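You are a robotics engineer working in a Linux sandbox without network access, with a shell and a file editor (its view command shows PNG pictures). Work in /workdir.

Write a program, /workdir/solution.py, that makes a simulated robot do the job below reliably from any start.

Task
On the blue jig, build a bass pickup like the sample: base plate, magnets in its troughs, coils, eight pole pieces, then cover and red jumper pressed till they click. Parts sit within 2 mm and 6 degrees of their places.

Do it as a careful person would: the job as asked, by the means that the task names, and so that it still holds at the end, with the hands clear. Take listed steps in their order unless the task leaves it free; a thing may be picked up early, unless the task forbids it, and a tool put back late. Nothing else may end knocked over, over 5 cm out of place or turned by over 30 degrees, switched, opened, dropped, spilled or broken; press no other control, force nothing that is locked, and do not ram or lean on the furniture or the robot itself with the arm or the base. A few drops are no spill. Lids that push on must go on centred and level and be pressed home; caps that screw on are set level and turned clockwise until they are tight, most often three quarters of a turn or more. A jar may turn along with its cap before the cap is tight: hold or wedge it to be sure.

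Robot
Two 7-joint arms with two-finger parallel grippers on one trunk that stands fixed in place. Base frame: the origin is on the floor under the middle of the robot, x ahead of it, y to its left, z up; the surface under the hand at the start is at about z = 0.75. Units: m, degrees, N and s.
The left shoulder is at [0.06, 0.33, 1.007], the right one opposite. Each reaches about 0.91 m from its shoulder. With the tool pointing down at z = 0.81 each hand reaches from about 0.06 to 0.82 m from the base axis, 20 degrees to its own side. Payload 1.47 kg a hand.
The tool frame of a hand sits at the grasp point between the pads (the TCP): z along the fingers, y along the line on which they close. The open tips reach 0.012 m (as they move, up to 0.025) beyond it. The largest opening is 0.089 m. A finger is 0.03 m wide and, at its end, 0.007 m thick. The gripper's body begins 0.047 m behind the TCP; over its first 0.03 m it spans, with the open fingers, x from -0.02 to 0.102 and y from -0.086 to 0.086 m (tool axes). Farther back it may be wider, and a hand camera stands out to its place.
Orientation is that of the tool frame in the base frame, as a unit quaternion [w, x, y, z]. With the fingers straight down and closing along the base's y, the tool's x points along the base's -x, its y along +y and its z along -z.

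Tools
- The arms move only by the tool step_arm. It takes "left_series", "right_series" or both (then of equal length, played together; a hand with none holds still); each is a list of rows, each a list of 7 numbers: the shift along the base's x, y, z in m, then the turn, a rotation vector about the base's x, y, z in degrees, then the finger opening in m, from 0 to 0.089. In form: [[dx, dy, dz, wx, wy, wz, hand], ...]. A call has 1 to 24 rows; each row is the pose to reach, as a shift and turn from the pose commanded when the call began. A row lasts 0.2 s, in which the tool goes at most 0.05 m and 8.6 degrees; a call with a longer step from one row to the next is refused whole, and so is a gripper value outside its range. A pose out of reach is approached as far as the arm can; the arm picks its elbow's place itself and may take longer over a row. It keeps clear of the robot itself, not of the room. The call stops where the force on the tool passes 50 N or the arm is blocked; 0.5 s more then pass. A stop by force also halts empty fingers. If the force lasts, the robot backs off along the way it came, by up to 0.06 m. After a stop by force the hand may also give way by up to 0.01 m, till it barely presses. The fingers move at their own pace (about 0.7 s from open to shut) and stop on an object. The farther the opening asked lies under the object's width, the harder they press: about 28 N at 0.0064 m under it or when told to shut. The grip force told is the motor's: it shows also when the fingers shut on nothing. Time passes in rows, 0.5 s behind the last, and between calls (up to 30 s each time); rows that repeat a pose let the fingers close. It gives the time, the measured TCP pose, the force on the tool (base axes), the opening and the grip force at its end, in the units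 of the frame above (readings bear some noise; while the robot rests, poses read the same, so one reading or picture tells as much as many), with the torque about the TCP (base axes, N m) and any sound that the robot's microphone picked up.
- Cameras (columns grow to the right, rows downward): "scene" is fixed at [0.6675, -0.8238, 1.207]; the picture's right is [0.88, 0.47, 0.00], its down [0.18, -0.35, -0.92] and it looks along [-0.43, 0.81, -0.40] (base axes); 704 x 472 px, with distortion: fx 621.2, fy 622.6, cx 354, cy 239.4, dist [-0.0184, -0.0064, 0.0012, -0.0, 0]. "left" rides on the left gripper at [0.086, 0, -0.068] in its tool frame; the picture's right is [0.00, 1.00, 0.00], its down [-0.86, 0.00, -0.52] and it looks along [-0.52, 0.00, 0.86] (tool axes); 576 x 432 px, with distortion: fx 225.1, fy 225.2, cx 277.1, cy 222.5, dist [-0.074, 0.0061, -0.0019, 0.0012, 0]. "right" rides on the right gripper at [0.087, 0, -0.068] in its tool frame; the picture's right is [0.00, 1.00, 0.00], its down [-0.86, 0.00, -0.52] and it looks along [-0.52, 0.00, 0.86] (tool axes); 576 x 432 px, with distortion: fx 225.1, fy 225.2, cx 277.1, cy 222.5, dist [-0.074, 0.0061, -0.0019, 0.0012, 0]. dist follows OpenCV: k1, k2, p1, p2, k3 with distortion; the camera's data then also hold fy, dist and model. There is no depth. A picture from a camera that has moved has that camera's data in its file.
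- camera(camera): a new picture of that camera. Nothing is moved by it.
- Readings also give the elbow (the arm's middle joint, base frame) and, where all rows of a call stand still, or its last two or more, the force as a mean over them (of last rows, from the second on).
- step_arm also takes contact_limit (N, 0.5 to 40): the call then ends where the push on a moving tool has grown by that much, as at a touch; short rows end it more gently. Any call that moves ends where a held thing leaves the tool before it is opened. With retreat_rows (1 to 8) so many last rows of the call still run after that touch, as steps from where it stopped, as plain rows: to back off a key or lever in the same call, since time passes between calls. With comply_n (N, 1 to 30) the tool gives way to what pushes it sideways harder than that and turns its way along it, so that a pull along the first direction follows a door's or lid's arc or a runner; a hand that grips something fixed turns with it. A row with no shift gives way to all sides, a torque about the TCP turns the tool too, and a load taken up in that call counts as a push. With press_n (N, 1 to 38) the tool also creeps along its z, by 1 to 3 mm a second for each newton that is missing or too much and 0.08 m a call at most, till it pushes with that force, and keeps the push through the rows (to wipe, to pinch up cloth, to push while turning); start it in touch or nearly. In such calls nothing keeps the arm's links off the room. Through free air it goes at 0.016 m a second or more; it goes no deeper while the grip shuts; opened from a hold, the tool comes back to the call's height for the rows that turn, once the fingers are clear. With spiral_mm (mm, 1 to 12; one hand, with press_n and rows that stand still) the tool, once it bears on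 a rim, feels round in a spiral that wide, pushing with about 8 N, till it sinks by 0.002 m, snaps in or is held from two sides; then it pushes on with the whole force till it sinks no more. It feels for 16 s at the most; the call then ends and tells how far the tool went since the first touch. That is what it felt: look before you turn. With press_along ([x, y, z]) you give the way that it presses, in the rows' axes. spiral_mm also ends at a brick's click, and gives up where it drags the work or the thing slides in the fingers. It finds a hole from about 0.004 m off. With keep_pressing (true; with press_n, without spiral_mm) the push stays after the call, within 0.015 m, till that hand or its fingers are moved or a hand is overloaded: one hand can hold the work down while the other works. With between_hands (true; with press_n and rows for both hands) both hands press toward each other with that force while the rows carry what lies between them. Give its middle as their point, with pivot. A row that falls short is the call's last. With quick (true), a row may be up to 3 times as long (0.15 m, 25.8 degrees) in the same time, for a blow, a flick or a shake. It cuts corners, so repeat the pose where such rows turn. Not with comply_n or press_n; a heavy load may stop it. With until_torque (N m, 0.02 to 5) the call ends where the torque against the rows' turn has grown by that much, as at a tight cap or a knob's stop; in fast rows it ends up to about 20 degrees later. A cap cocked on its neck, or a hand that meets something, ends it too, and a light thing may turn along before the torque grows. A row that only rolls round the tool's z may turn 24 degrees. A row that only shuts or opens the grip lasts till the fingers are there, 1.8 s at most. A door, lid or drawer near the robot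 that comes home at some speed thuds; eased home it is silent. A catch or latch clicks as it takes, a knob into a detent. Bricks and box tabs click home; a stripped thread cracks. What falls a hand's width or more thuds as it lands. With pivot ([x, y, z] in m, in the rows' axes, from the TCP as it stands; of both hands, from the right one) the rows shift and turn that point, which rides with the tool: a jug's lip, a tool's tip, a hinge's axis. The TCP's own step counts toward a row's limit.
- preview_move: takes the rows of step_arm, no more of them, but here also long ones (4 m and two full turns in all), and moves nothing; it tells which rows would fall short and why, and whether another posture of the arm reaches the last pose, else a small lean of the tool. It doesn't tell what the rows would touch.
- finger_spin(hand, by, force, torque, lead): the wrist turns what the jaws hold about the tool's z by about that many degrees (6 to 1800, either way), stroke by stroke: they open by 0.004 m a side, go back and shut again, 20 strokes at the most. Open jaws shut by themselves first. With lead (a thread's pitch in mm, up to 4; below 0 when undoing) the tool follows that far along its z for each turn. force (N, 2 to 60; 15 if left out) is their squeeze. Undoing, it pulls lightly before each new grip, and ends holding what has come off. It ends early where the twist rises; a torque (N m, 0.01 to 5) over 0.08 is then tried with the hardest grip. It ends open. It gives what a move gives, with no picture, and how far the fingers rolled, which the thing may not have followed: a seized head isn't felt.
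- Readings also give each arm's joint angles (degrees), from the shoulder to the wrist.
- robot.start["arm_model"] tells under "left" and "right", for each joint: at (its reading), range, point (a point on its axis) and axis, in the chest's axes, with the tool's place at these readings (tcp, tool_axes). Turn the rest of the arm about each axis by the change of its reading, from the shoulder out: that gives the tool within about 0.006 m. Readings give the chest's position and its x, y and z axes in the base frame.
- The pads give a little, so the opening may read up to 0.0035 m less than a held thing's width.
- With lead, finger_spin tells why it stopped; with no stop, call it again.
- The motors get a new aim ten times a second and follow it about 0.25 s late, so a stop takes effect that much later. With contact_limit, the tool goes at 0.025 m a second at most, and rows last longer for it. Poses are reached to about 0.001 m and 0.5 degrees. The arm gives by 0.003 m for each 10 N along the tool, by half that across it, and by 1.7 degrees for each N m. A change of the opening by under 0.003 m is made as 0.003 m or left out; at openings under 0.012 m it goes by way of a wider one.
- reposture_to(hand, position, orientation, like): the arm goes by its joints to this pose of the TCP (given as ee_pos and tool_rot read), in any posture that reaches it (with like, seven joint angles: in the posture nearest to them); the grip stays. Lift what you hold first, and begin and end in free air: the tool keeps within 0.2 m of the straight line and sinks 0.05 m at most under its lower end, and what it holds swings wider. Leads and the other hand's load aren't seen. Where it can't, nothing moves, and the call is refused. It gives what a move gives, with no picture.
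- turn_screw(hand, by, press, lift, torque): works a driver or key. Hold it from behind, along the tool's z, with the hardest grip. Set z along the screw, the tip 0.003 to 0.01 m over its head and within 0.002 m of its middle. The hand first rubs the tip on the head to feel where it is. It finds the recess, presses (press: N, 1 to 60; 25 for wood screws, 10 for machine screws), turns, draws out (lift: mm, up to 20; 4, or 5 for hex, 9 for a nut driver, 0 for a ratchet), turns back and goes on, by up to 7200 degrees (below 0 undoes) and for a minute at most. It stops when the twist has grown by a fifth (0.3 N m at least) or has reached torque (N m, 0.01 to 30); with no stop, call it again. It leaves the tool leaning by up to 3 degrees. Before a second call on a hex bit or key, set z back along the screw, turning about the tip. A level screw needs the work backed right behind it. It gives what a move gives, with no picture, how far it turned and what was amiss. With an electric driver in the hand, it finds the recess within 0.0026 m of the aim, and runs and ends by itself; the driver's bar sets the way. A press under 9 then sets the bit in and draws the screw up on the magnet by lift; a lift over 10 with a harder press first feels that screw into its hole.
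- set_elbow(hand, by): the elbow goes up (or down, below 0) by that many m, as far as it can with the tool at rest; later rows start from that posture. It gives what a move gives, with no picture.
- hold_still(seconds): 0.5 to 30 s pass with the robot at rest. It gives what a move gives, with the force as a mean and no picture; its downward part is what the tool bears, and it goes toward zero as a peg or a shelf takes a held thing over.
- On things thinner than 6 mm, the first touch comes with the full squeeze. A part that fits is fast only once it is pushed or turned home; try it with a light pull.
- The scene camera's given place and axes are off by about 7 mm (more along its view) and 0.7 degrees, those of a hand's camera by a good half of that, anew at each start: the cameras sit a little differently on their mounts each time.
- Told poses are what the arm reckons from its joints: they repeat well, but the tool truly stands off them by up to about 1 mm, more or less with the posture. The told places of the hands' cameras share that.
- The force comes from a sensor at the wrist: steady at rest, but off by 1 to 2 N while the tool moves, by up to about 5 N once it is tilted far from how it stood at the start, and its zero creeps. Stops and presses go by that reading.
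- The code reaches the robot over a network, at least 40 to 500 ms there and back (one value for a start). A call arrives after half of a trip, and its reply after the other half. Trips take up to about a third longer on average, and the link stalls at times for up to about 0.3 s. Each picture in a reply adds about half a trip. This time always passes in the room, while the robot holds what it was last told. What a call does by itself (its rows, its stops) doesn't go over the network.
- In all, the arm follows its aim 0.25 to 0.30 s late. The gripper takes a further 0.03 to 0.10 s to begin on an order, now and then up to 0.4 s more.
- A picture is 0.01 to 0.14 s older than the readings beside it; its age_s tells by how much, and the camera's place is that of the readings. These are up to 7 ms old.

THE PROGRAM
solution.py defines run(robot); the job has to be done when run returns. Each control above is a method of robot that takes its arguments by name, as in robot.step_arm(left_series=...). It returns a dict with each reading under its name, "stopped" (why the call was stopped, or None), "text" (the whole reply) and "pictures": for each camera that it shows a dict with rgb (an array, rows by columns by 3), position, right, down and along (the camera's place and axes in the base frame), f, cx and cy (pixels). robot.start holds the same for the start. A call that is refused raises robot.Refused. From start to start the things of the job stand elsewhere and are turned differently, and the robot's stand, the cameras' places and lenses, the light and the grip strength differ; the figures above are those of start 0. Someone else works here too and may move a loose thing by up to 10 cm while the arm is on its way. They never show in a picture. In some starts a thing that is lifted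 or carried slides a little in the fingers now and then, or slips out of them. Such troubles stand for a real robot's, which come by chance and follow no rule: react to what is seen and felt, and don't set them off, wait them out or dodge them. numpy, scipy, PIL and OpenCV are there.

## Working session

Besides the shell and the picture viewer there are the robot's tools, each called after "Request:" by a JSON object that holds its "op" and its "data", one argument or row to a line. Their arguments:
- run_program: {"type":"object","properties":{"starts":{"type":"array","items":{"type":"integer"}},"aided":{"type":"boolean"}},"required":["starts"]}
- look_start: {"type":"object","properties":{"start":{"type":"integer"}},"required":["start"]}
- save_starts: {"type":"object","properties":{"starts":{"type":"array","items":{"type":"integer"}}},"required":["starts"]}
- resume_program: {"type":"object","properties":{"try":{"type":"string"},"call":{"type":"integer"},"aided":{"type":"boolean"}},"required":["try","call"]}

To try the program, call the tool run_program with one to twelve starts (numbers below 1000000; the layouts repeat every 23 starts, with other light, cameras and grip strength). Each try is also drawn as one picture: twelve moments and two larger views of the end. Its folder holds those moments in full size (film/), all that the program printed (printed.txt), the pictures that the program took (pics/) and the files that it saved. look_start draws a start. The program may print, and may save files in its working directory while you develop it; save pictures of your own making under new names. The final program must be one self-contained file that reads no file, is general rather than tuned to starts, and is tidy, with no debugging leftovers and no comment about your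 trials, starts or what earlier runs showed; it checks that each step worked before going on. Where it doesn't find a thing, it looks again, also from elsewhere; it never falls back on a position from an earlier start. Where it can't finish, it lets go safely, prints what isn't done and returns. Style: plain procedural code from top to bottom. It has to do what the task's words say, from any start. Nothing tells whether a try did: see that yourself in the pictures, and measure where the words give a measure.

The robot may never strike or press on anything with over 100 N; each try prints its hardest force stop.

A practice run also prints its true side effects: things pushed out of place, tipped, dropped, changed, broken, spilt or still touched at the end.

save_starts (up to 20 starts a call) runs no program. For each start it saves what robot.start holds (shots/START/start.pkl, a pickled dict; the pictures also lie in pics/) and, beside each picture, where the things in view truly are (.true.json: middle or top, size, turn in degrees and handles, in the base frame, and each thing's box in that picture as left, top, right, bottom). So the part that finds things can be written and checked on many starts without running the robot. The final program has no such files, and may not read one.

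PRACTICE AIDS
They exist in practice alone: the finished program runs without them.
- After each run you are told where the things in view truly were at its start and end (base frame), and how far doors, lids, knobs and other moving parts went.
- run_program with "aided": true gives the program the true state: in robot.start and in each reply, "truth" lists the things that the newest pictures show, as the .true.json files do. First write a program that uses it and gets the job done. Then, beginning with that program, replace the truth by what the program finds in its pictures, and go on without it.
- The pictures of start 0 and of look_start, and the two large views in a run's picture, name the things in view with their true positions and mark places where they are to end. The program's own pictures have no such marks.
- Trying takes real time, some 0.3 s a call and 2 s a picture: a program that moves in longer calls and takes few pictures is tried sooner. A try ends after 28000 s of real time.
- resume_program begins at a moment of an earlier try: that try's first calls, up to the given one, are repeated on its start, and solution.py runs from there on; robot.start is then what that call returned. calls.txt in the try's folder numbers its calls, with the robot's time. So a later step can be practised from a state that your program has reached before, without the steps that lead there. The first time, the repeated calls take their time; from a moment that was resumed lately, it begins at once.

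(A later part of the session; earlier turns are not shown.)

```bash
cd /workdir && cat src/a_base.py src/b_cam.py
```

```text
"""Builds a bass pickup on the blue jig. Lengths are in metres, angles in degrees."""
import math

import cv2
import numpy as np
from scipy.spatial.transform import Rotation

MM = 0.001
UP = np.array([0.0, 0.0, 1.0])
HANDS = ("left", "right")
TABLE = 0.75
OPEN = 0.089
FREE_HEIGHT = TABLE + 0.056
LOAD_HEIGHT = TABLE + 0.045
FULL_STRETCH = 0.644
CAMERA_PLACE = np.array([0.086, 0.0, -0.068])
CAMERA_AXIS = np.array([-0.515, 0.0, 0.857])

state = {}


# ---------------------------------------------------------------- frames

def frame(x=0.0, y=0.0, z=0.0, yaw=0.0, pitch=0.0, roll=0.0):
    (cy, sy), (cp, sp), (cr, sr) = ((math.cos(angle), math.sin(angle)) for angle in map(math.radians, (yaw, pitch, roll)))
    return np.array([[cy * cp, cy * sp * sr - sy * cr, cy * sp * cr + sy * sr, x],
                     [sy * cp, sy * sp * sr + cy * cr, sy * sp * cr - cy * sr, y],
                     [-sp, cp * sr, cp * cr, z], [0, 0, 0, 1]])


def hand_frame(point, yaw, tilt=0.0):
    """Fingers down with the camera toward `yaw`; a positive tilt raises the camera's side."""
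    return frame(*point, yaw=yaw, pitch=-tilt, roll=180.0)


def nudge(step):
    """The small motion of a shift and a rotation vector in radians."""
    pose = np.eye(4)
    pose[:3, :3] = cv2.Rodrigues(np.array(step[3:6], float))[0]
    pose[:3, 3] = step[:3]
    return pose


def shifted(pose, shift):
    pose = pose.copy()
    pose[:3, 3] += shift
    return pose


def apply(pose, points):
    return np.asarray(points) @ pose[:3, :3].T + pose[:3, 3]


def inverse(pose):
    return np.linalg.inv(pose)


def norm(vectors):
    return np.linalg.norm(vectors, axis=-1)


def unit(vectors):
    return vectors / np.maximum(norm(vectors), 1e-9)[..., None]


def wrap(angle):
    return (angle + 180.0) % 360.0 - 180.0


def heading(vector):
    return float(np.degrees(np.arctan2(vector[1], vector[0])))


def turn_between(start, end):
    return Rotation.from_matrix(end[:3, :3] @ start[:3, :3].T).as_rotvec(degrees=True)


def apart(one, other):
    """The distance of two poses over the table."""
    return float(norm(one[:2, 3] - other[:2, 3]))


# ---------------------------------------------------------------- the arms

def tip_length(gap):
    """How far the fingertips stand beyond the TCP; they swing on 55 mm links."""
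    return float(np.sqrt(0.055 ** 2 - (gap / 2 - 0.0089) ** 2)) - 0.0294


def lowest(pose, gap):
    """The height of the fingertips' lowest corner."""
    corners = [[x, side * (gap / 2 + 0.007), tip_length(gap)] for x in (-0.015, 0.015) for side in (-1, 1)]
    return float(apply(pose, corners)[:, 2].min())


def raised(pose, height=FREE_HEIGHT):
    """The pose, lifted as far as it takes for the fingertips to pass over everything on the bench."""
    return shifted(pose, UP * max(height - lowest(pose, 0.02), 0))


def posture(hand, pose):
    """The distance from shoulder to wrist at a pose, and the degrees of roll that the last joint has left."""
    centre = (pose[:3, 3] - 0.247 * pose[:3, 2] - state["shoulder"][hand]) @ pose[:3, :3]
    span = math.hypot(math.hypot(centre[0], centre[1]) - 0.076, centre[2])
    return span, 162 - abs(math.degrees(math.atan2(centre[1], centre[0]))) - 36 * abs(pose[2, 0])


def reachable(hand, pose, spare=0.0):
    span, roll = posture(hand, pose)
    return 0.19 < span < FULL_STRETCH - spare and roll > 0


def bearing(hand, point):
    return heading(point[:2] - state["shoulder"][hand][:2])


def drawn_in(hand, pose):
    """The pose, moved toward the shoulder as far as the arm's length demands."""
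    for _ in range(3):
        excess = max(posture(hand, pose)[0] - FULL_STRETCH, 0.0)
        pose = shifted(pose, -excess * np.append(unit(pose[:2, 3] - state["shoulder"][hand][:2]), 0))
    return pose


def measured(hand):
    w, x, y, z = state["reading"][hand + "_tool_rot"]
    pose = frame(*state["reading"][hand + "_ee_pos"])
    pose[:3, :3] = Rotation.from_quat([x, y, z, w]).as_matrix()
    return pose


def finger_gap(hand):
    return state["reading"][hand + "_finger_gap"]


def play(hand, poses, **options):
    """Sends one row per pose. Returns why the arm stopped, or None."""
    for first in range(0, len(poses), 24):
        chunk, start = poses[first:first + 24], state["aim"][hand]
        rows = [[*(pose[:3, 3] - start[:3, 3]).tolist(), *turn_between(start, pose).tolist(),
                 float(state["gap"][hand])] for pose in chunk]
        reply = state["reading"] = state["robot"].step_arm(**{hand + "_series": rows}, **options)
        state["heard"] += " " + str(reply.get("heard", ""))
        here = measured(hand)
        shift, turn = norm(here[:3, 3] - chunk[-1][:3, 3]), norm(turn_between(here, chunk[-1]))
        state["aim"][hand] = here if reply["stopped"] or shift > 0.0018 or turn > 1.5 else chunk[-1]
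        if reply["stopped"] or ((shift > 0.008 or turn > 5) and "press_n" not in options):
            return reply["stopped"] or "fell short"
    return None


def rows_between(hand, start, end, step=0.04):
    """Poses on a straight line, turning the way round that the last joint allows."""
    yaws = [heading(pose[:3, 1]) + 90 for pose in (start, end)]
    bearings = [bearing(hand, pose[:3, 3]) for pose in (start, end)]
    spin = wrap(yaws[1] - bearings[1]) - wrap(yaws[0] - bearings[0]) + wrap(bearings[1] - bearings[0])
    leans = [frame(yaw=-yaw) @ pose for yaw, pose in zip(yaws, (start, end))]
    lean, shift = turn_between(*leans), end[:3, 3] - start[:3, 3]
    count = max(1, int(np.ceil(max(norm(shift) / step, np.hypot(spin, norm(lean)) / 7.2))))
    poses = []
    for part in np.arange(1, count + 1) / count:
        pose = frame(yaw=yaws[0] + spin * part) @ nudge([0, 0, 0, *np.radians(lean * part)]) @ leans[0]
        pose[:3, 3] = start[:3, 3] + shift * part
        poses.append(pose)
    return poses


def move(hand, end, step=0.04, rest=1, **options):
    return play(hand, rows_between(hand, state["aim"][hand], end, step) + [end] * rest, **options)


def rise(hand, by):
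    return move(hand, drawn_in(hand, shifted(state["aim"][hand], UP * by)), step=0.01 if by < 0.04 else 0.03)


def set_fingers(hand, gap):
    state["gap"][hand] = gap
    return play(hand, [state["aim"][hand]] * 3)


def cross(hand, end, gap=None, height=FREE_HEIGHT, step=0.036):
    """Up, across and down to a pose."""
    start = state["aim"][hand]
    over_start, over_end = (drawn_in(hand, raised(pose, height)) for pose in (start, end))
    ascent = rows_between(hand, start, over_start, 0.025) if over_start[2, 3] > start[2, 3] + MM else []
    across = [drawn_in(hand, raised(pose, height)) for pose in rows_between(hand, over_start, over_end, step)]
    descent = rows_between(hand, over_end, end, 0.025) if over_end[2, 3] > end[2, 3] + MM else []
    if gap is not None and abs(gap - state["gap"][hand]) > MM:
        if ascent:
            play(hand, ascent)
        ascent, state["gap"][hand] = [], gap
        across += [across[-1]] * max(0, 4 - len(across))
    return play(hand, ascent + across + descent + [(across + descent)[-1]] * 2)


def carry(hand, end, below):
    """Takes a load, which hangs `below` the fingertips, to a pose: slowly and no higher than need be."""
    return cross(hand, drawn_in(hand, end), height=LOAD_HEIGHT + below, step=0.012)


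def twisted(hand):
    """Whether the arm has drifted into a posture that leaves its joints little room."""
    angles = state["reading"][hand + "_joint angles"]
    return max(abs(angles[0] + bearing(hand, measured(hand)[:3, 3])), abs(angles[2])) > 75 or abs(angles[4]) > 95


def unfold(hand, pose):
    """Takes the arm by its joints to a pose, with the elbow up."""
    x, y, z, w = Rotation.from_matrix(pose[:3, :3]).as_quat()
    state["reading"] = state["robot"].reposture_to(
        hand=hand, position=pose[:3, 3].tolist(), orientation=[w, x, y, z], like=[0, -10, 0, 110, 0, 70, 0])
    state["aim"][hand] = measured(hand)


def untwist(hand):
    """Brings an empty hand high up before its shoulder and gives the arm its plain posture there."""
    ready = hand_frame(state["shoulder"][hand] + [0.45, 0, -0.02], 0)
    rise(hand, ready[2, 3] - state["aim"][hand][2, 3])
    cross(hand, ready)
    unfold(hand, ready)


def travel(hand, end, gap):
    """Takes an empty hand to a pose, with the other hand out of the way. Returns why the arm stopped, or None."""
    other = HANDS[hand == "left"]
    if state["busy"] == other:
        park(other)
    state["busy"] = hand
    if twisted(hand):
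        untwist(hand)
    stopped = cross(hand, end, gap)
    if stopped and twisted(hand):
        untwist(hand)
        stopped = cross(hand, end, gap)
    return stopped


def park(hand):
    state["busy"] = hand
    point = state["shoulder"][hand] + [0.27, 0.2 if hand == "left" else -0.2, -0.02]
    travel(hand, hand_frame(point, bearing(hand, point)), None)
    state["busy"] = None


def pointing_at(hand, point, distance, spare=0.01):
    """The most upright pose in reach whose fingers point at a spot from a distance."""
    for tilt in range(0, 56, 5):
        pose = hand_frame(point, bearing(hand, point), tilt) @ frame(z=-distance)
        if reachable(hand, pose, spare):
            return pose
    return drawn_in(hand, hand_frame(point, bearing(hand, point), 45) @ frame(z=-distance))


def nearer_hand(point):
    return min(HANDS, key=lambda hand: norm(point[:2] - state["shoulder"][hand][:2]))


# ---------------------------------------------------------------- pictures

def take_view(hand):
    picture = state["robot"].camera(camera=hand)["pictures"][hand]
    return make_view(hand, picture, measured(hand), finger_gap(hand))


def make_view(hand, picture, tool, gap):
    told = frame(*picture["position"])
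    told[:3, :3] = Rotation.from_matrix(np.array([picture[k] for k in ("right", "down", "along")]).T).as_matrix()
    return {"hand": hand, "rgb": picture["rgb"], "told": told, "tool": tool, "gap": gap,
            "focus": np.array([picture["f"], picture["fy"]]), "centre": np.array([picture["cx"], picture["cy"]]),
            "dist": picture["dist"], "blockers": hand_boxes(tool, gap)}


def camera_pose(view):
    return view["told"] @ state["mount"][view["hand"]]


def colours(view):
    return view["rgb"].astype(np.float32) * state["gain"][view["hand"]]


def share_of(view, *shades):
    """How well each pixel fits a shade: bounds on log red/green, log green/blue and brightness."""
    red, green, blue = cv2.split(cv2.log(colours(view) + 8))
    traits, best = (red - green, green - blue, (red + green + blue) / 3), 0
    for reddish, greenish, bright in shades:
        bounds = (reddish, greenish, np.log(np.add(bright, 8)).tolist())
        margins = [np.minimum(trait - low, high - trait) for trait, (low, high) in zip(traits, bounds)]
        best = np.maximum(best, np.clip(np.minimum.reduce(margins) / 0.08 + 0.5, 0, 1))
    return best


def project(view, points, camera=None):
    local = apply(inverse(camera_pose(view) if camera is None else camera), points)
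    depth = np.maximum(local[..., 2], MM)
    x, y = np.clip(local[..., 0] / depth, -3, 3), np.clip(local[..., 1] / depth, -3, 3)
    k1, k2, p1, p2 = view["dist"][:4]
    square = x * x + y * y
    radial = 1 + square * (k1 + k2 * square)
    bent = np.stack([x * radial + 2 * p1 * x * y + p2 * (square + 2 * x * x),
                     y * radial + 2 * p2 * x * y + p1 * (square + 2 * y * y)], -1)
    return bent * view["focus"] + view["centre"]


def sample(image, pixels):
    pixels = pixels.astype(np.float32)
    return cv2.remap(image, pixels[..., 0], pixels[..., 1], cv2.INTER_LINEAR, borderMode=cv2.BORDER_REPLICATE)


def hand_boxes(tool, gap):
    """Boxes (pose, half sizes) round the fingers and their links."""
    tip, boxes = tip_length(gap), []
    for side in (-1, 1):
        boxes.append((tool @ frame(0, side * (gap / 2 + 0.005), tip - 0.029), np.array([0.017, 0.006, 0.031])))
        boxes.append((tool @ frame(0, side * (gap / 2 + 0.01), tip - 0.046), np.array([0.02, 0.011, 0.026])))
        boxes.append((tool @ frame(0, side * (gap / 4 + 0.043), tip - 0.075), np.array([0.022, 0.043 - gap / 4, 0.027])))
    return boxes


def visible(view, points, blockers=()):
    """Which points lie in the picture with no box between them and the camera."""
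    pixels, eye = project(view, points), camera_pose(view)[:3, 3]
    seen = (pixels.min(-1) > 3) & (pixels[..., 0] < view["rgb"].shape[1] - 4) & (pixels[..., 1] < 395)
    for pose, half in [*view["blockers"], *blockers]:
        origin = apply(inverse(pose), eye)
        way = (points - eye) @ pose[:3, :3] + 1e-12
        one, other = (-half - origin) / way, (half - origin) / way
        enter, leave = np.minimum(one, other).max(-1), np.maximum(one, other).min(-1)
        seen &= ~((enter < leave) & (enter < 1) & (leave > 0))
    return seen


def silhouette(view, pose, half):
    """The mask of the pixels that a box covers."""
    corners = apply(pose, np.reshape(np.meshgrid(*np.outer(half, [-1, 1])), (3, -1)).T)
    mask = np.zeros(view["rgb"].shape[:2], np.uint8)
    return cv2.fillConvexPoly(mask, cv2.convexHull(project(view, corners).round().astype(np.int32)), 1) > 0


def plan_grid(centre, half_length, half_width, cell):
    """Points in the plane of a pose; columns run along its x, rows along its y."""
    x, y = np.meshgrid(*(np.arange(-round(half / cell), round(half / cell) + 1) * cell for half in (half_length, half_width)))
    return apply(centre, np.stack([x, y, 0 * x], -1))


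def from_above(view, image, grid):
    """An image's values on a grid of points, and how sharply the view shows each of them (0 if not at all)."""
    coarse, size = grid[::3, ::3], grid.shape[1::-1]
    rays = camera_pose(view)[:3, 3] - coarse
    sharpness = visible(view, coarse) * rays[..., 2] / norm(rays) ** 3
    sharpness = cv2.resize(cv2.erode(sharpness, np.ones((2, 2))), None, fx=3, fy=3, interpolation=cv2.INTER_NEAREST)
    return sample(image, project(view, grid)), sharpness[:size[1], :size[0]]


def mean_at(views, points, picture):
    """The mean of `picture(view)` at those of the points that the views show."""
    values = np.concatenate([sample(picture(view), project(view, points)[None])[0][visible(view, points)] for view in views])
    return float(values.mean()) if len(values) else 0.0


# ---------------------------------------------------------------- fitting a part's edges to pictures
# An outline has one row per edge point: its place, the edge's direction, the way out of the part, the normals of
# the two faces that meet there, and the mix of red, green, blue and colourfulness that falls on the way out.
# A point counts in a picture where just one of its two faces is turned to the camera.

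def edge(start, end, outward, one, other, mix):
    count = max(1, int(norm(end - start) / 2))
    points = start + (end - start) * ((np.arange(count) + 0.5) / count)[:, None]
    return np.hstack([points * MM, np.tile(np.r_[unit(end - start), outward, one, other, mix], (count, 1))])


def box(half_length, half_width):
    return np.array([[1, -1, 0], [1, 1, 0], [-1, 1, 0], [-1, -1, 0]]) * [half_length, half_width, 0]


def circle(radius, x=0.0, y=0.0):
    angles = np.arange(16) * np.pi / 8
    return np.stack([np.cos(angles), np.sin(angles), 0 * angles], -1) * radius * 1.02 + [x, y, 0]


def sides(corners):
    ends = np.roll(corners, -1, 0)
    normals = unit(np.cross(ends - corners, UP))
    return zip(corners, ends, normals, np.roll(normals, -1, 0))


def rim(corners, top, mix):
    """The edges of a top face; sizes in mm."""
    return np.vstack([edge(start + top * UP, end + top * UP, out, UP, 0 * UP, mix) for start, end, out, _ in sides(corners)])


def prism(corners, top, mix, steepest=0.0):
    """The edges of an upright body that can stand out against its background; sizes in mm.

    A foot edge is left out where its side is seen at a slope of less than `steepest`.
    """
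    rows = []
    for start, end, out, following in sides(corners):
        rows += [edge(start + top * UP, end + top * UP, out + UP, UP, out, mix),
                 edge(start, end, out - UP, -UP, out - steepest * UP, mix),
                 edge(end, end + top * UP, out + following, out, following, mix)]
    return np.vstack(rows)


def carried(pose, outline):
    """An outline as it lies in another frame."""
    directions = (outline[:, 3:15].reshape(-1, 3) @ pose[:3, :3].T).reshape(-1, 12)
    return np.hstack([apply(pose, outline[:, :3]), directions, outline[:, 15:]])


def find_edges(view, image, outline, pose, window, blockers):
    """For each visible outline point, the strongest fall of colour across it within `window` pixels."""
    placed = carried(pose, outline)
    one, other = (np.sum(placed[:, k:k + 3] * (camera_pose(view)[:3, 3] - placed[:, :3]), -1) > 0 for k in (9, 12))
    keep = (one != other) & visible(view, placed[:, :3], blockers)
    if not keep.any():
        return None
    placed = placed[keep]
    pixels = project(view, placed[:, :3])
    along, out = (project(view, placed[:, :3] + 1e-4 * placed[:, k:k + 3]) - pixels for k in (3, 6))
    along = unit(along)
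    across = along[:, ::-1] * [1, -1]
    across *= np.sign(np.sum(across * out, -1) + 1e-12)[:, None]
    offsets = np.arange(-window - 1.5, window + 1.6, 0.5)
    lines = pixels[:, None] + offsets[None, :, None] * across[:, None]
    profile = sum(sample(image, lines + k * along[:, None]) for k in (-1, 0, 1)) / 3
    profile = np.einsum("nkc,nc->nk", profile, placed[:, 15:])
    fall = profile[:, :-4] - profile[:, 4:]
    offsets = offsets[2:-2]
    best = 1 + np.argmax((fall * (1 - 0.4 * (offsets / (window + 0.5)) ** 2))[:, 1:-1], 1)
    before, peak, after = (fall[np.arange(len(best)), best + k] for k in (-1, 0, 1))
    shift = offsets[best] + np.clip(0.25 * (after - before) / np.maximum(2 * peak - before - after, 1e-3), -0.5, 0.5)
    return outline[keep, :3], pixels + shift[:, None] * across, across, np.clip((peak - 5) / 15, 0, 1)


def fit(outline, views, pose, leeway, windows=(6, 3, 2, 2), blockers=(), mount=False):
    """Moves a pose, and with `mount` the camera on its hand too, until the outline lies on the edges.

    `leeway` is the expected error of the six freedoms (mm and degrees, in the part's axes).
    Returns the pose and the share of the visible points that lie on an edge.
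    """
    hand = views[0]["hand"]
    images = [np.dstack([rgb, np.abs(rgb[..., 0] - rgb[..., 2])]) for rgb in map(colours, views)]
    leeway = np.r_[leeway, [4, 4, 4, 0.6, 0.6, 0.6] if mount else []]
    spread = leeway * np.resize(np.repeat([MM, np.pi / 180], 3), len(leeway))
    start, start_mount, step = pose, state["mount"][hand], np.zeros(len(spread))

    def misses(step, edges):
        offset = start_mount @ nudge(step[6:] * spread[6:]) if mount else None
        return np.concatenate([
            np.sum((project(view, apply(start @ nudge(step * spread), points),
                            view["told"] @ offset if mount else None) - found) * across, -1)
            for view, points, found, across, _ in edges])

    for window in windows:
        edges = [(view, *found) for view, image in zip(views, images)
                 if (found := find_edges(view, image, outline, pose, window, blockers))]
        if not edges:
            return start, 0.0
        strength = np.concatenate([found[4] for found in edges])
        miss = misses(step, edges)
        slopes = np.stack([(misses(step + 0.01 * axis, edges) - miss) / 0.01 for axis in np.eye(len(step))], -1)
        change = np.zeros(len(step))
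        for scale in (window, window / 2, window / 4, window / 4):
            weight = strength / (1 + ((miss + slopes @ change) / scale) ** 2) ** 2
            normal = slopes.T * weight @ slopes + np.eye(len(step))
            change = -np.linalg.solve(normal, slopes.T * weight @ miss + step)
        step, miss = step + change, miss + slopes @ change
        pose = start @ nudge(step * spread)
        if mount:
            state["mount"][hand] = start_mount @ nudge(step[6:] * spread[6:])
    return pose, float(np.mean((np.abs(miss) < 1.0) & (strength > 0.4)))
```

```bash
cd /workdir && cat src/c_parts.py src/d_bench.py
```

```text
# ---------------------------------------------------------------- the parts
# A part's frame sits in the middle of its underside, with x along its length. Sizes here are in mm.

ANY = (-9, 9)
WOOD = (0.3, 0.66), (0.06, 0.42), (15, 150)
TAN = (0.1, 0.3), (0.16, 0.45), (70, 220)
BLUE = (-9, -0.12), (-9, -0.15), (25, 250)
BRASS = (-0.1, 0.4), (0.42, 1.2), (45, 400)
COPPER = (0.5, 1.0), (0.55, 1.2), (48, 220)
SHINY_COPPER = (0.2, 0.6), (0.26, 0.7), (150, 290)
GLARE = (-0.2, 0.25), (-0.2, 0.8), (235, 900)
STEEL = (-0.1, 0.13), (-0.2, 0.04), (68, 160)
CREAM = (-0.08, 0.17), (-0.05, 0.19), (135, 900)
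SILVER = (-0.2, 0.17), (-0.22, 0.11), (118, 900)
BLACK = (-0.2, 0.17), (-0.25, 0.07), (-4, 125)
RED = (0.7, 9), (-0.3, 0.3), (45, 220)
PINK = (0.52, 9), (-0.15, 0.15), (112, 260)

BLUER = np.array([-0.7, 0.0, 0.7, 0.0])
YELLOWER = np.array([-0.35, 1.0, -0.55, 0.0])
GREYER = np.array([0.0, 0.0, 0.0, -1.0])
BLACKER = np.array([-0.1, -0.1, -0.1, -0.9])
WHITER = np.array([0.0, 0.2, 0.4, 0.0])
REDDER = np.array([0.5, -0.85, 0.0, 0.0])

BORES = [(x, 0) for x in (-28.5, -9.5, 9.5, 28.5)]
POLE_PLACES = [(x, y) for y in (11.5, -11.5) for x, _ in BORES]
COIL_PINS = [(x * MM, y * MM) for x in (-41.5, 41.5) for y in (-11.5, 11.5)]
TERMINAL = np.array([57.0, 13.0, 3.0]) * MM


def define(name, size, shades, outline, **more):
    """A kind of part. One with a wrong side down has a `righting`: the grip that takes it (tilt, floor, inset; see
    `grip_on`), and the tilt and roll of the hand that lets it go, so that it tips onto the next side."""
    return {"name": name, "size": np.array(size) * MM, "shades": shades, "outline": outline,
            "holes": [], "round": False, "righting": None, "bases": (0,), "ground": [WOOD, TAN, BLUE, BRASS], **more}


def lying(part, outline, **more):
    """A round part on its side, its top toward +x; `upright` is its standing frame as seen from the lying one."""
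    width, _, height = part["size"]
    upright = frame(-height / 2, 0, width / 2, pitch=90)
    return define(part["name"], np.array([height, width, width]) / MM, part["shades"],
                  carried(upright, part["outline"]) if outline is None else outline, upright=upright, **more)


FLANGE, FRAME = rim(box(65.2, 25.2), 2.6, YELLOWER), rim(box(48.5, 25.2), 4.6, YELLOWER)
JIG = define("jig", (160, 80, 16), [BLUE], carried(frame(z=4 * MM), prism(box(80, 40), 12, BLUER, 0.42)), ground=[WOOD, TAN])
SAMPLE = define("sample", (96, 48, 31), [BLACK], None, holes=POLE_PLACES, ground=[WOOD, TAN, BRASS, CREAM])
STAND = define("sample's stand", (140, 94, 34), [], None)
PLATE = define("base plate", (130, 50, 4.6), [BRASS, GLARE], bases=(4,), ground=[WOOD, TAN, BLUE],
               outline=np.vstack([FLANGE[abs(FLANGE[:, 0]) > 0.051], FRAME[abs(FRAME[:, 1]) > 0.025]]))
MAGNET = define("magnet", (76, 10, 5), [STEEL], prism(box(38, 5), 5, GREYER), bases=(12, 0))
COIL = define("coil", (90, 21, 13), [CREAM], holes=BORES, outline=np.vstack(
    [rim(box(45, 10.5), 13, WHITER), *(rim(circle(5.1, *bore), 13, -WHITER) for bore in BORES)]))
POLE = define("pole piece", (9.5, 9.5, 18), [SILVER], rim(circle(4.3), 17.7, WHITER), round=True)
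COVER = define("cover", (96, 48, 18), [BLACK], prism(box(48, 24), 18, BLACKER))
JUMPER = define("red jumper", (12, 12, 15), [RED, PINK], prism(circle(6), 15, REDDER), round=True)
PIN = define("pin", (6, 6, 12), [], None, round=True)
LYING_POLE = lying(POLE, rim(box(8.5, 3), 8, WHITER), righting=((55, MM, 4.5 * MM), -26, 0))
LYING_JUMPER = lying(JUMPER, None, righting=((55, MM, 3 * MM), -20, 0))
UPTURNED_JUMPER = {**JUMPER, "righting": ((-10, 3 * MM, 6 * MM), 50, 0)}
SIDE_MAGNET = define("magnet", (76, 5, 10), [STEEL, BLACK], prism(box(38, 2.5), 10, GREYER), bases=(12, 0),
                     righting=((0, 3.5 * MM), 0, 40))
WINDING = rim(box(44, 5), 20.5, -WHITER)
SIDE_COIL = define("coil", (90, 13, 21), [COPPER, SHINY_COPPER, GLARE], ground=[WOOD, TAN, BLUE, BRASS, CREAM],
                   outline=np.vstack([rim(box(45, 6.5), 21, WHITER), WINDING[abs(WINDING[:, 0]) < 0.043]]),
                   righting=((0, 10 * MM), 0, 40))


# ---------------------------------------------------------------- finding parts

def is_small(part):
    return bool(part["size"][0] < 0.05)


def beyond(part, points):
    """How far points, given in a part's frame, lie outside its footprint (below 0 inside)."""
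    if part["round"]:
        return norm(points[..., :2]) - part["size"][0] / 2
    return (np.abs(points[..., :2]) - part["size"][:2] / 2).max(-1)


def body(part, pose, margin=0.0):
    """The box (pose, half sizes) that a part fills."""
    return pose @ frame(z=part["size"][2] / 2), part["size"] / 2 + margin


def level(pose, height=TABLE):
    return frame(*pose[:2, 3], height, heading(pose[:3, 0]))


def slant(pose):
    return float(np.degrees(np.arccos(np.clip(pose[2, 2], -1, 1))))


def stencils(part, yaw, cell):
    """Weights that average over a part's top face, less its holes, and over a band around it."""
    reach = norm(part["size"][:2]) / 2 + 0.007
    points = plan_grid(frame(yaw=-yaw), reach, reach, cell)
    outside = beyond(part, points)
    hole = np.min([norm(points[..., :2] - np.multiply(place, MM)) for place in part["holes"]] + [outside + 1], 0)
    face, band = (outside < -0.0012) & (hole > 0.0062), (outside > 0.001) & (outside < 0.006)
    return ((face / face.sum() - 0.8 * (hole < 0.004) / max((hole < 0.004).sum(), 1)).astype(np.float32),
            (band / band.sum()).astype(np.float32))


def search(part, views, centre, half_length, half_width, bases=None, least=0.4):
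    """Places in an area where the views show a part's shade and shape on bare ground, as (score, pose), best first."""
    cell, found = max(0.001, min(0.003, part["size"][0] / 40)), []
    images = [cv2.merge([share_of(view, *part["shades"]), share_of(view, *part["ground"])]) for view in views]
    yaws = [0] if part["round"] else np.arange(0, 180, 15 if is_small(part) else 6)
    for base in np.multiply(bases or part["bases"], MM):
        top = TABLE + base + part["size"][2] * (0.75 if "upright" in part else 1)
        grid, total, weight = plan_grid(level(centre, top), half_length, half_width, cell), 0, 1e-9
        for view, image in zip(views, images):
            values, sharpness = from_above(view, image, grid)
            total, weight = total + values * sharpness[..., None] ** 2, weight + sharpness[..., None] ** 2
        shade, ground = cv2.split((total / weight).astype(np.float32))
        clutter = (shade + (1 - ground) * (weight[..., 0] > 1e-6)).astype(np.float32) / 2
        scores = np.array([cv2.filter2D(shade, -1, face, borderType=cv2.BORDER_CONSTANT) - cv2.filter2D(clutter, -1, band)
                           for face, band in (stencils(part, yaw, cell) for yaw in yaws)])
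        best = scores.max(0)
        for row, column in np.argwhere((best > least) & (best == cv2.dilate(best, np.ones((7, 7))))):
            yaw = heading(centre[:3, 0]) + yaws[scores[:, row, column].argmax()]
            found.append((float(best[row, column]), frame(*grid[row, column, :2], TABLE + base, yaw)))
    kept = []
    for score, pose in sorted(found, key=lambda entry: -entry[0]):
        if all(beyond(part, apply(inverse(other), pose[:3, 3])) > 0.4 * part["size"][1] for _, other in kept):
            kept.append((score, pose))
    return kept


# ---------------------------------------------------------------- the jig and the bench around it

JIG_TOP = 16 * MM
WOOD_COLOUR = np.array([130.0, 80.0, 62.0])
BENCH = (0.62, 0.32)
CELL = 0.002
CLUTTER = 0.02


def find_jig():
    """Looks down from high up. The jig's x axis is made to point to the robot's right."""
    for forward, outward in ((0.42, -0.06), (0.62, -0.06), (0.42, 0.2), (0.3, -0.06)):
        found = []
        for hand in HANDS:
            point = state["shoulder"][hand] + [forward, outward if hand == "left" else -outward, 0.04]
            unfold(hand, hand_frame(point, 0, 28))
            view = take_view(hand)
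            for score, pose in search(JIG, [view], frame(*camera_pose(view)[:3, 3]), 0.55, 0.55, least=0.3)[:2]:
                pose, share = fit(JIG["outline"], [view], pose, (8, 8, 2, 0.3, 0.3, 5))
                found += [(share * score / norm(pose[:3, 3] - point), pose)] * (share > 0.5)
        if found:
            jig = level(max(found, key=lambda entry: entry[0])[1])
            return jig if jig[1, 0] < 0 else jig @ frame(yaw=180)
    return None


def calibrate(hand, jig):
    """Finds how the camera sits on its hand, from a touch of the jig and views all round it. Returns whether they agree."""
    state["mount"][hand] = np.eye(4)
    top = apply(jig, [0, 0, JIG_TOP])
    over = pointing_at(hand, top, 0.07, spare=0.02)
    views = []
    for roll, along in ((-135, 0), (-45, 0), (-45, 0.06), (45, -0.06), (45, 0), (135, 0)):
        travel(hand, drawn_in(hand, shifted(over @ frame(yaw=roll), jig[:3, 0] * along)), OPEN)
        views.append(take_view(hand))
    around = apply(jig, [[[x, y, 0] for x in np.linspace(-0.16, 0.16, 40)] for y in (-0.09, -0.06, 0.06, 0.09)])
    wood = np.vstack([sample(view["rgb"], project(view, around))[visible(view, around)] for view in views]).astype(float)
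    state["gain"][hand] = (WOOD_COLOUR / np.median(wood[wood[:, 0] > 1.25 * wood[:, 1]], 0)).astype(np.float32)
    height = TABLE
    touch = pointing_at(hand, top, 0.02, spare=0.015)
    if reachable(hand, touch):
        drop = touch[2, 3] - lowest(touch, 0.02)
        touch[2, 3] = top[2] + drop
        travel(hand, shifted(touch, UP * 0.006), 0.02)
        if move(hand, shifted(touch, -UP * 0.006), step=0.001, rest=0, contact_limit=3):
            height = measured(hand)[2, 3] - drop - JIG_TOP
    state["jig"][hand], share = fit(JIG["outline"], views, level(jig, height), (8, 8, 0.02, 0.01, 0.01, 3), (16, 10, 6, 3, 2, 2), mount=True)
    return share > 0.7


def cells(points):
    """Rows and columns of points in the map of heights."""
    local = apply(inverse(state["bench"]), points)[..., :2]
    index = np.round((np.clip(local, np.negative(BENCH), BENCH) + BENCH) / CELL).astype(int)
    return index[..., 1], index[..., 0]


def carve(views, centre, half, without=None):
    """Renews the map of heights round a spot: space is empty where a view looks through it at something lower."""
    spot = np.round(apply(inverse(state["bench"]), centre)[:2] / CELL) * CELL
    grid = plan_grid(state["bench"] @ frame(*spot), half, half, CELL)
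    ceilings = []
    for view in views:
        ceiling = np.full(view["rgb"].shape[:2], CLUTTER, np.float32)
        for shade, height in ((BLUE, JIG_TOP), (TAN, 0.012), (WOOD, 0.0)):
            ceiling[share_of(view, shade) > 0.3] = height
        if without is not None:
            ceiling[silhouette(view, *without)] = 0.0
        ceilings.append(ceiling)
    heights, known = np.zeros(grid.shape[:2]), np.ones(grid.shape[:2], bool)
    for height in np.arange(0.002, CLUTTER, 0.0025):
        looks = [from_above(view, ceiling, grid + UP * height) for view, ceiling in zip(views, ceilings)]
        heights[np.all([(ceiling > height) | (sharpness == 0) for ceiling, sharpness in looks], 0)] = height + 0.001
        known &= np.max([sharpness for _, sharpness in looks], 0) > 8
    for _, pole in search(POLE, views, state["bench"] @ frame(*spot), half + 0.01, half + 0.01, least=0.55):
        if without is None or np.any(np.abs(apply(inverse(without[0]), pole[:3, 3]))[:2] > without[1][:2]):
            heights[norm(grid[..., :2] - pole[:2, 3]) < 0.006] = CLUTTER
    state["heights"][cells(grid[known])] = heights[known]


def heights_at(points):
    """How high things stand on the table under some points."""
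    heights = state["heights"][cells(points)]
    for part, pose, height in state["fixtures"]:
        heights = np.where(beyond(part, apply(inverse(pose), points)) < 0.002, np.maximum(heights, height), heights)
    return heights


def look_down_at(spots, distance):
    """One view of each spot, by the nearer hand."""
    views = []
    for hand in sorted(HANDS, key=lambda hand: hand != state["busy"]):
        for spot in spots:
            if nearer_hand(spot) == hand:
                travel(hand, pointing_at(hand, spot, distance), OPEN)
                views.append(take_view(hand))
    return views


def survey(wide=False):
    """Looks over the bench, for leads on the parts and for the map of heights."""
    alongs, acrosses = (np.arange(0.42, -0.6, -0.14), (-0.13, 0.02, 0.17)) if wide else (np.arange(0.35, -0.5, -0.14), (-0.08, 0.1))
    spots = [apply(state["bench"], [along, across, 0]) for k, along in enumerate(alongs) for across in acrosses[::1 - 2 * (k % 2)]]
    state["survey"], state["tried"] = look_down_at(spots, 0.14), []
    map_bench(spots)


def map_bench(spots):
    for spot in spots:
        near = sorted(state["survey"], key=lambda view: norm(camera_pose(view)[:3, 3] - spot))
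        carve(near[:5], spot, 0.11)
```

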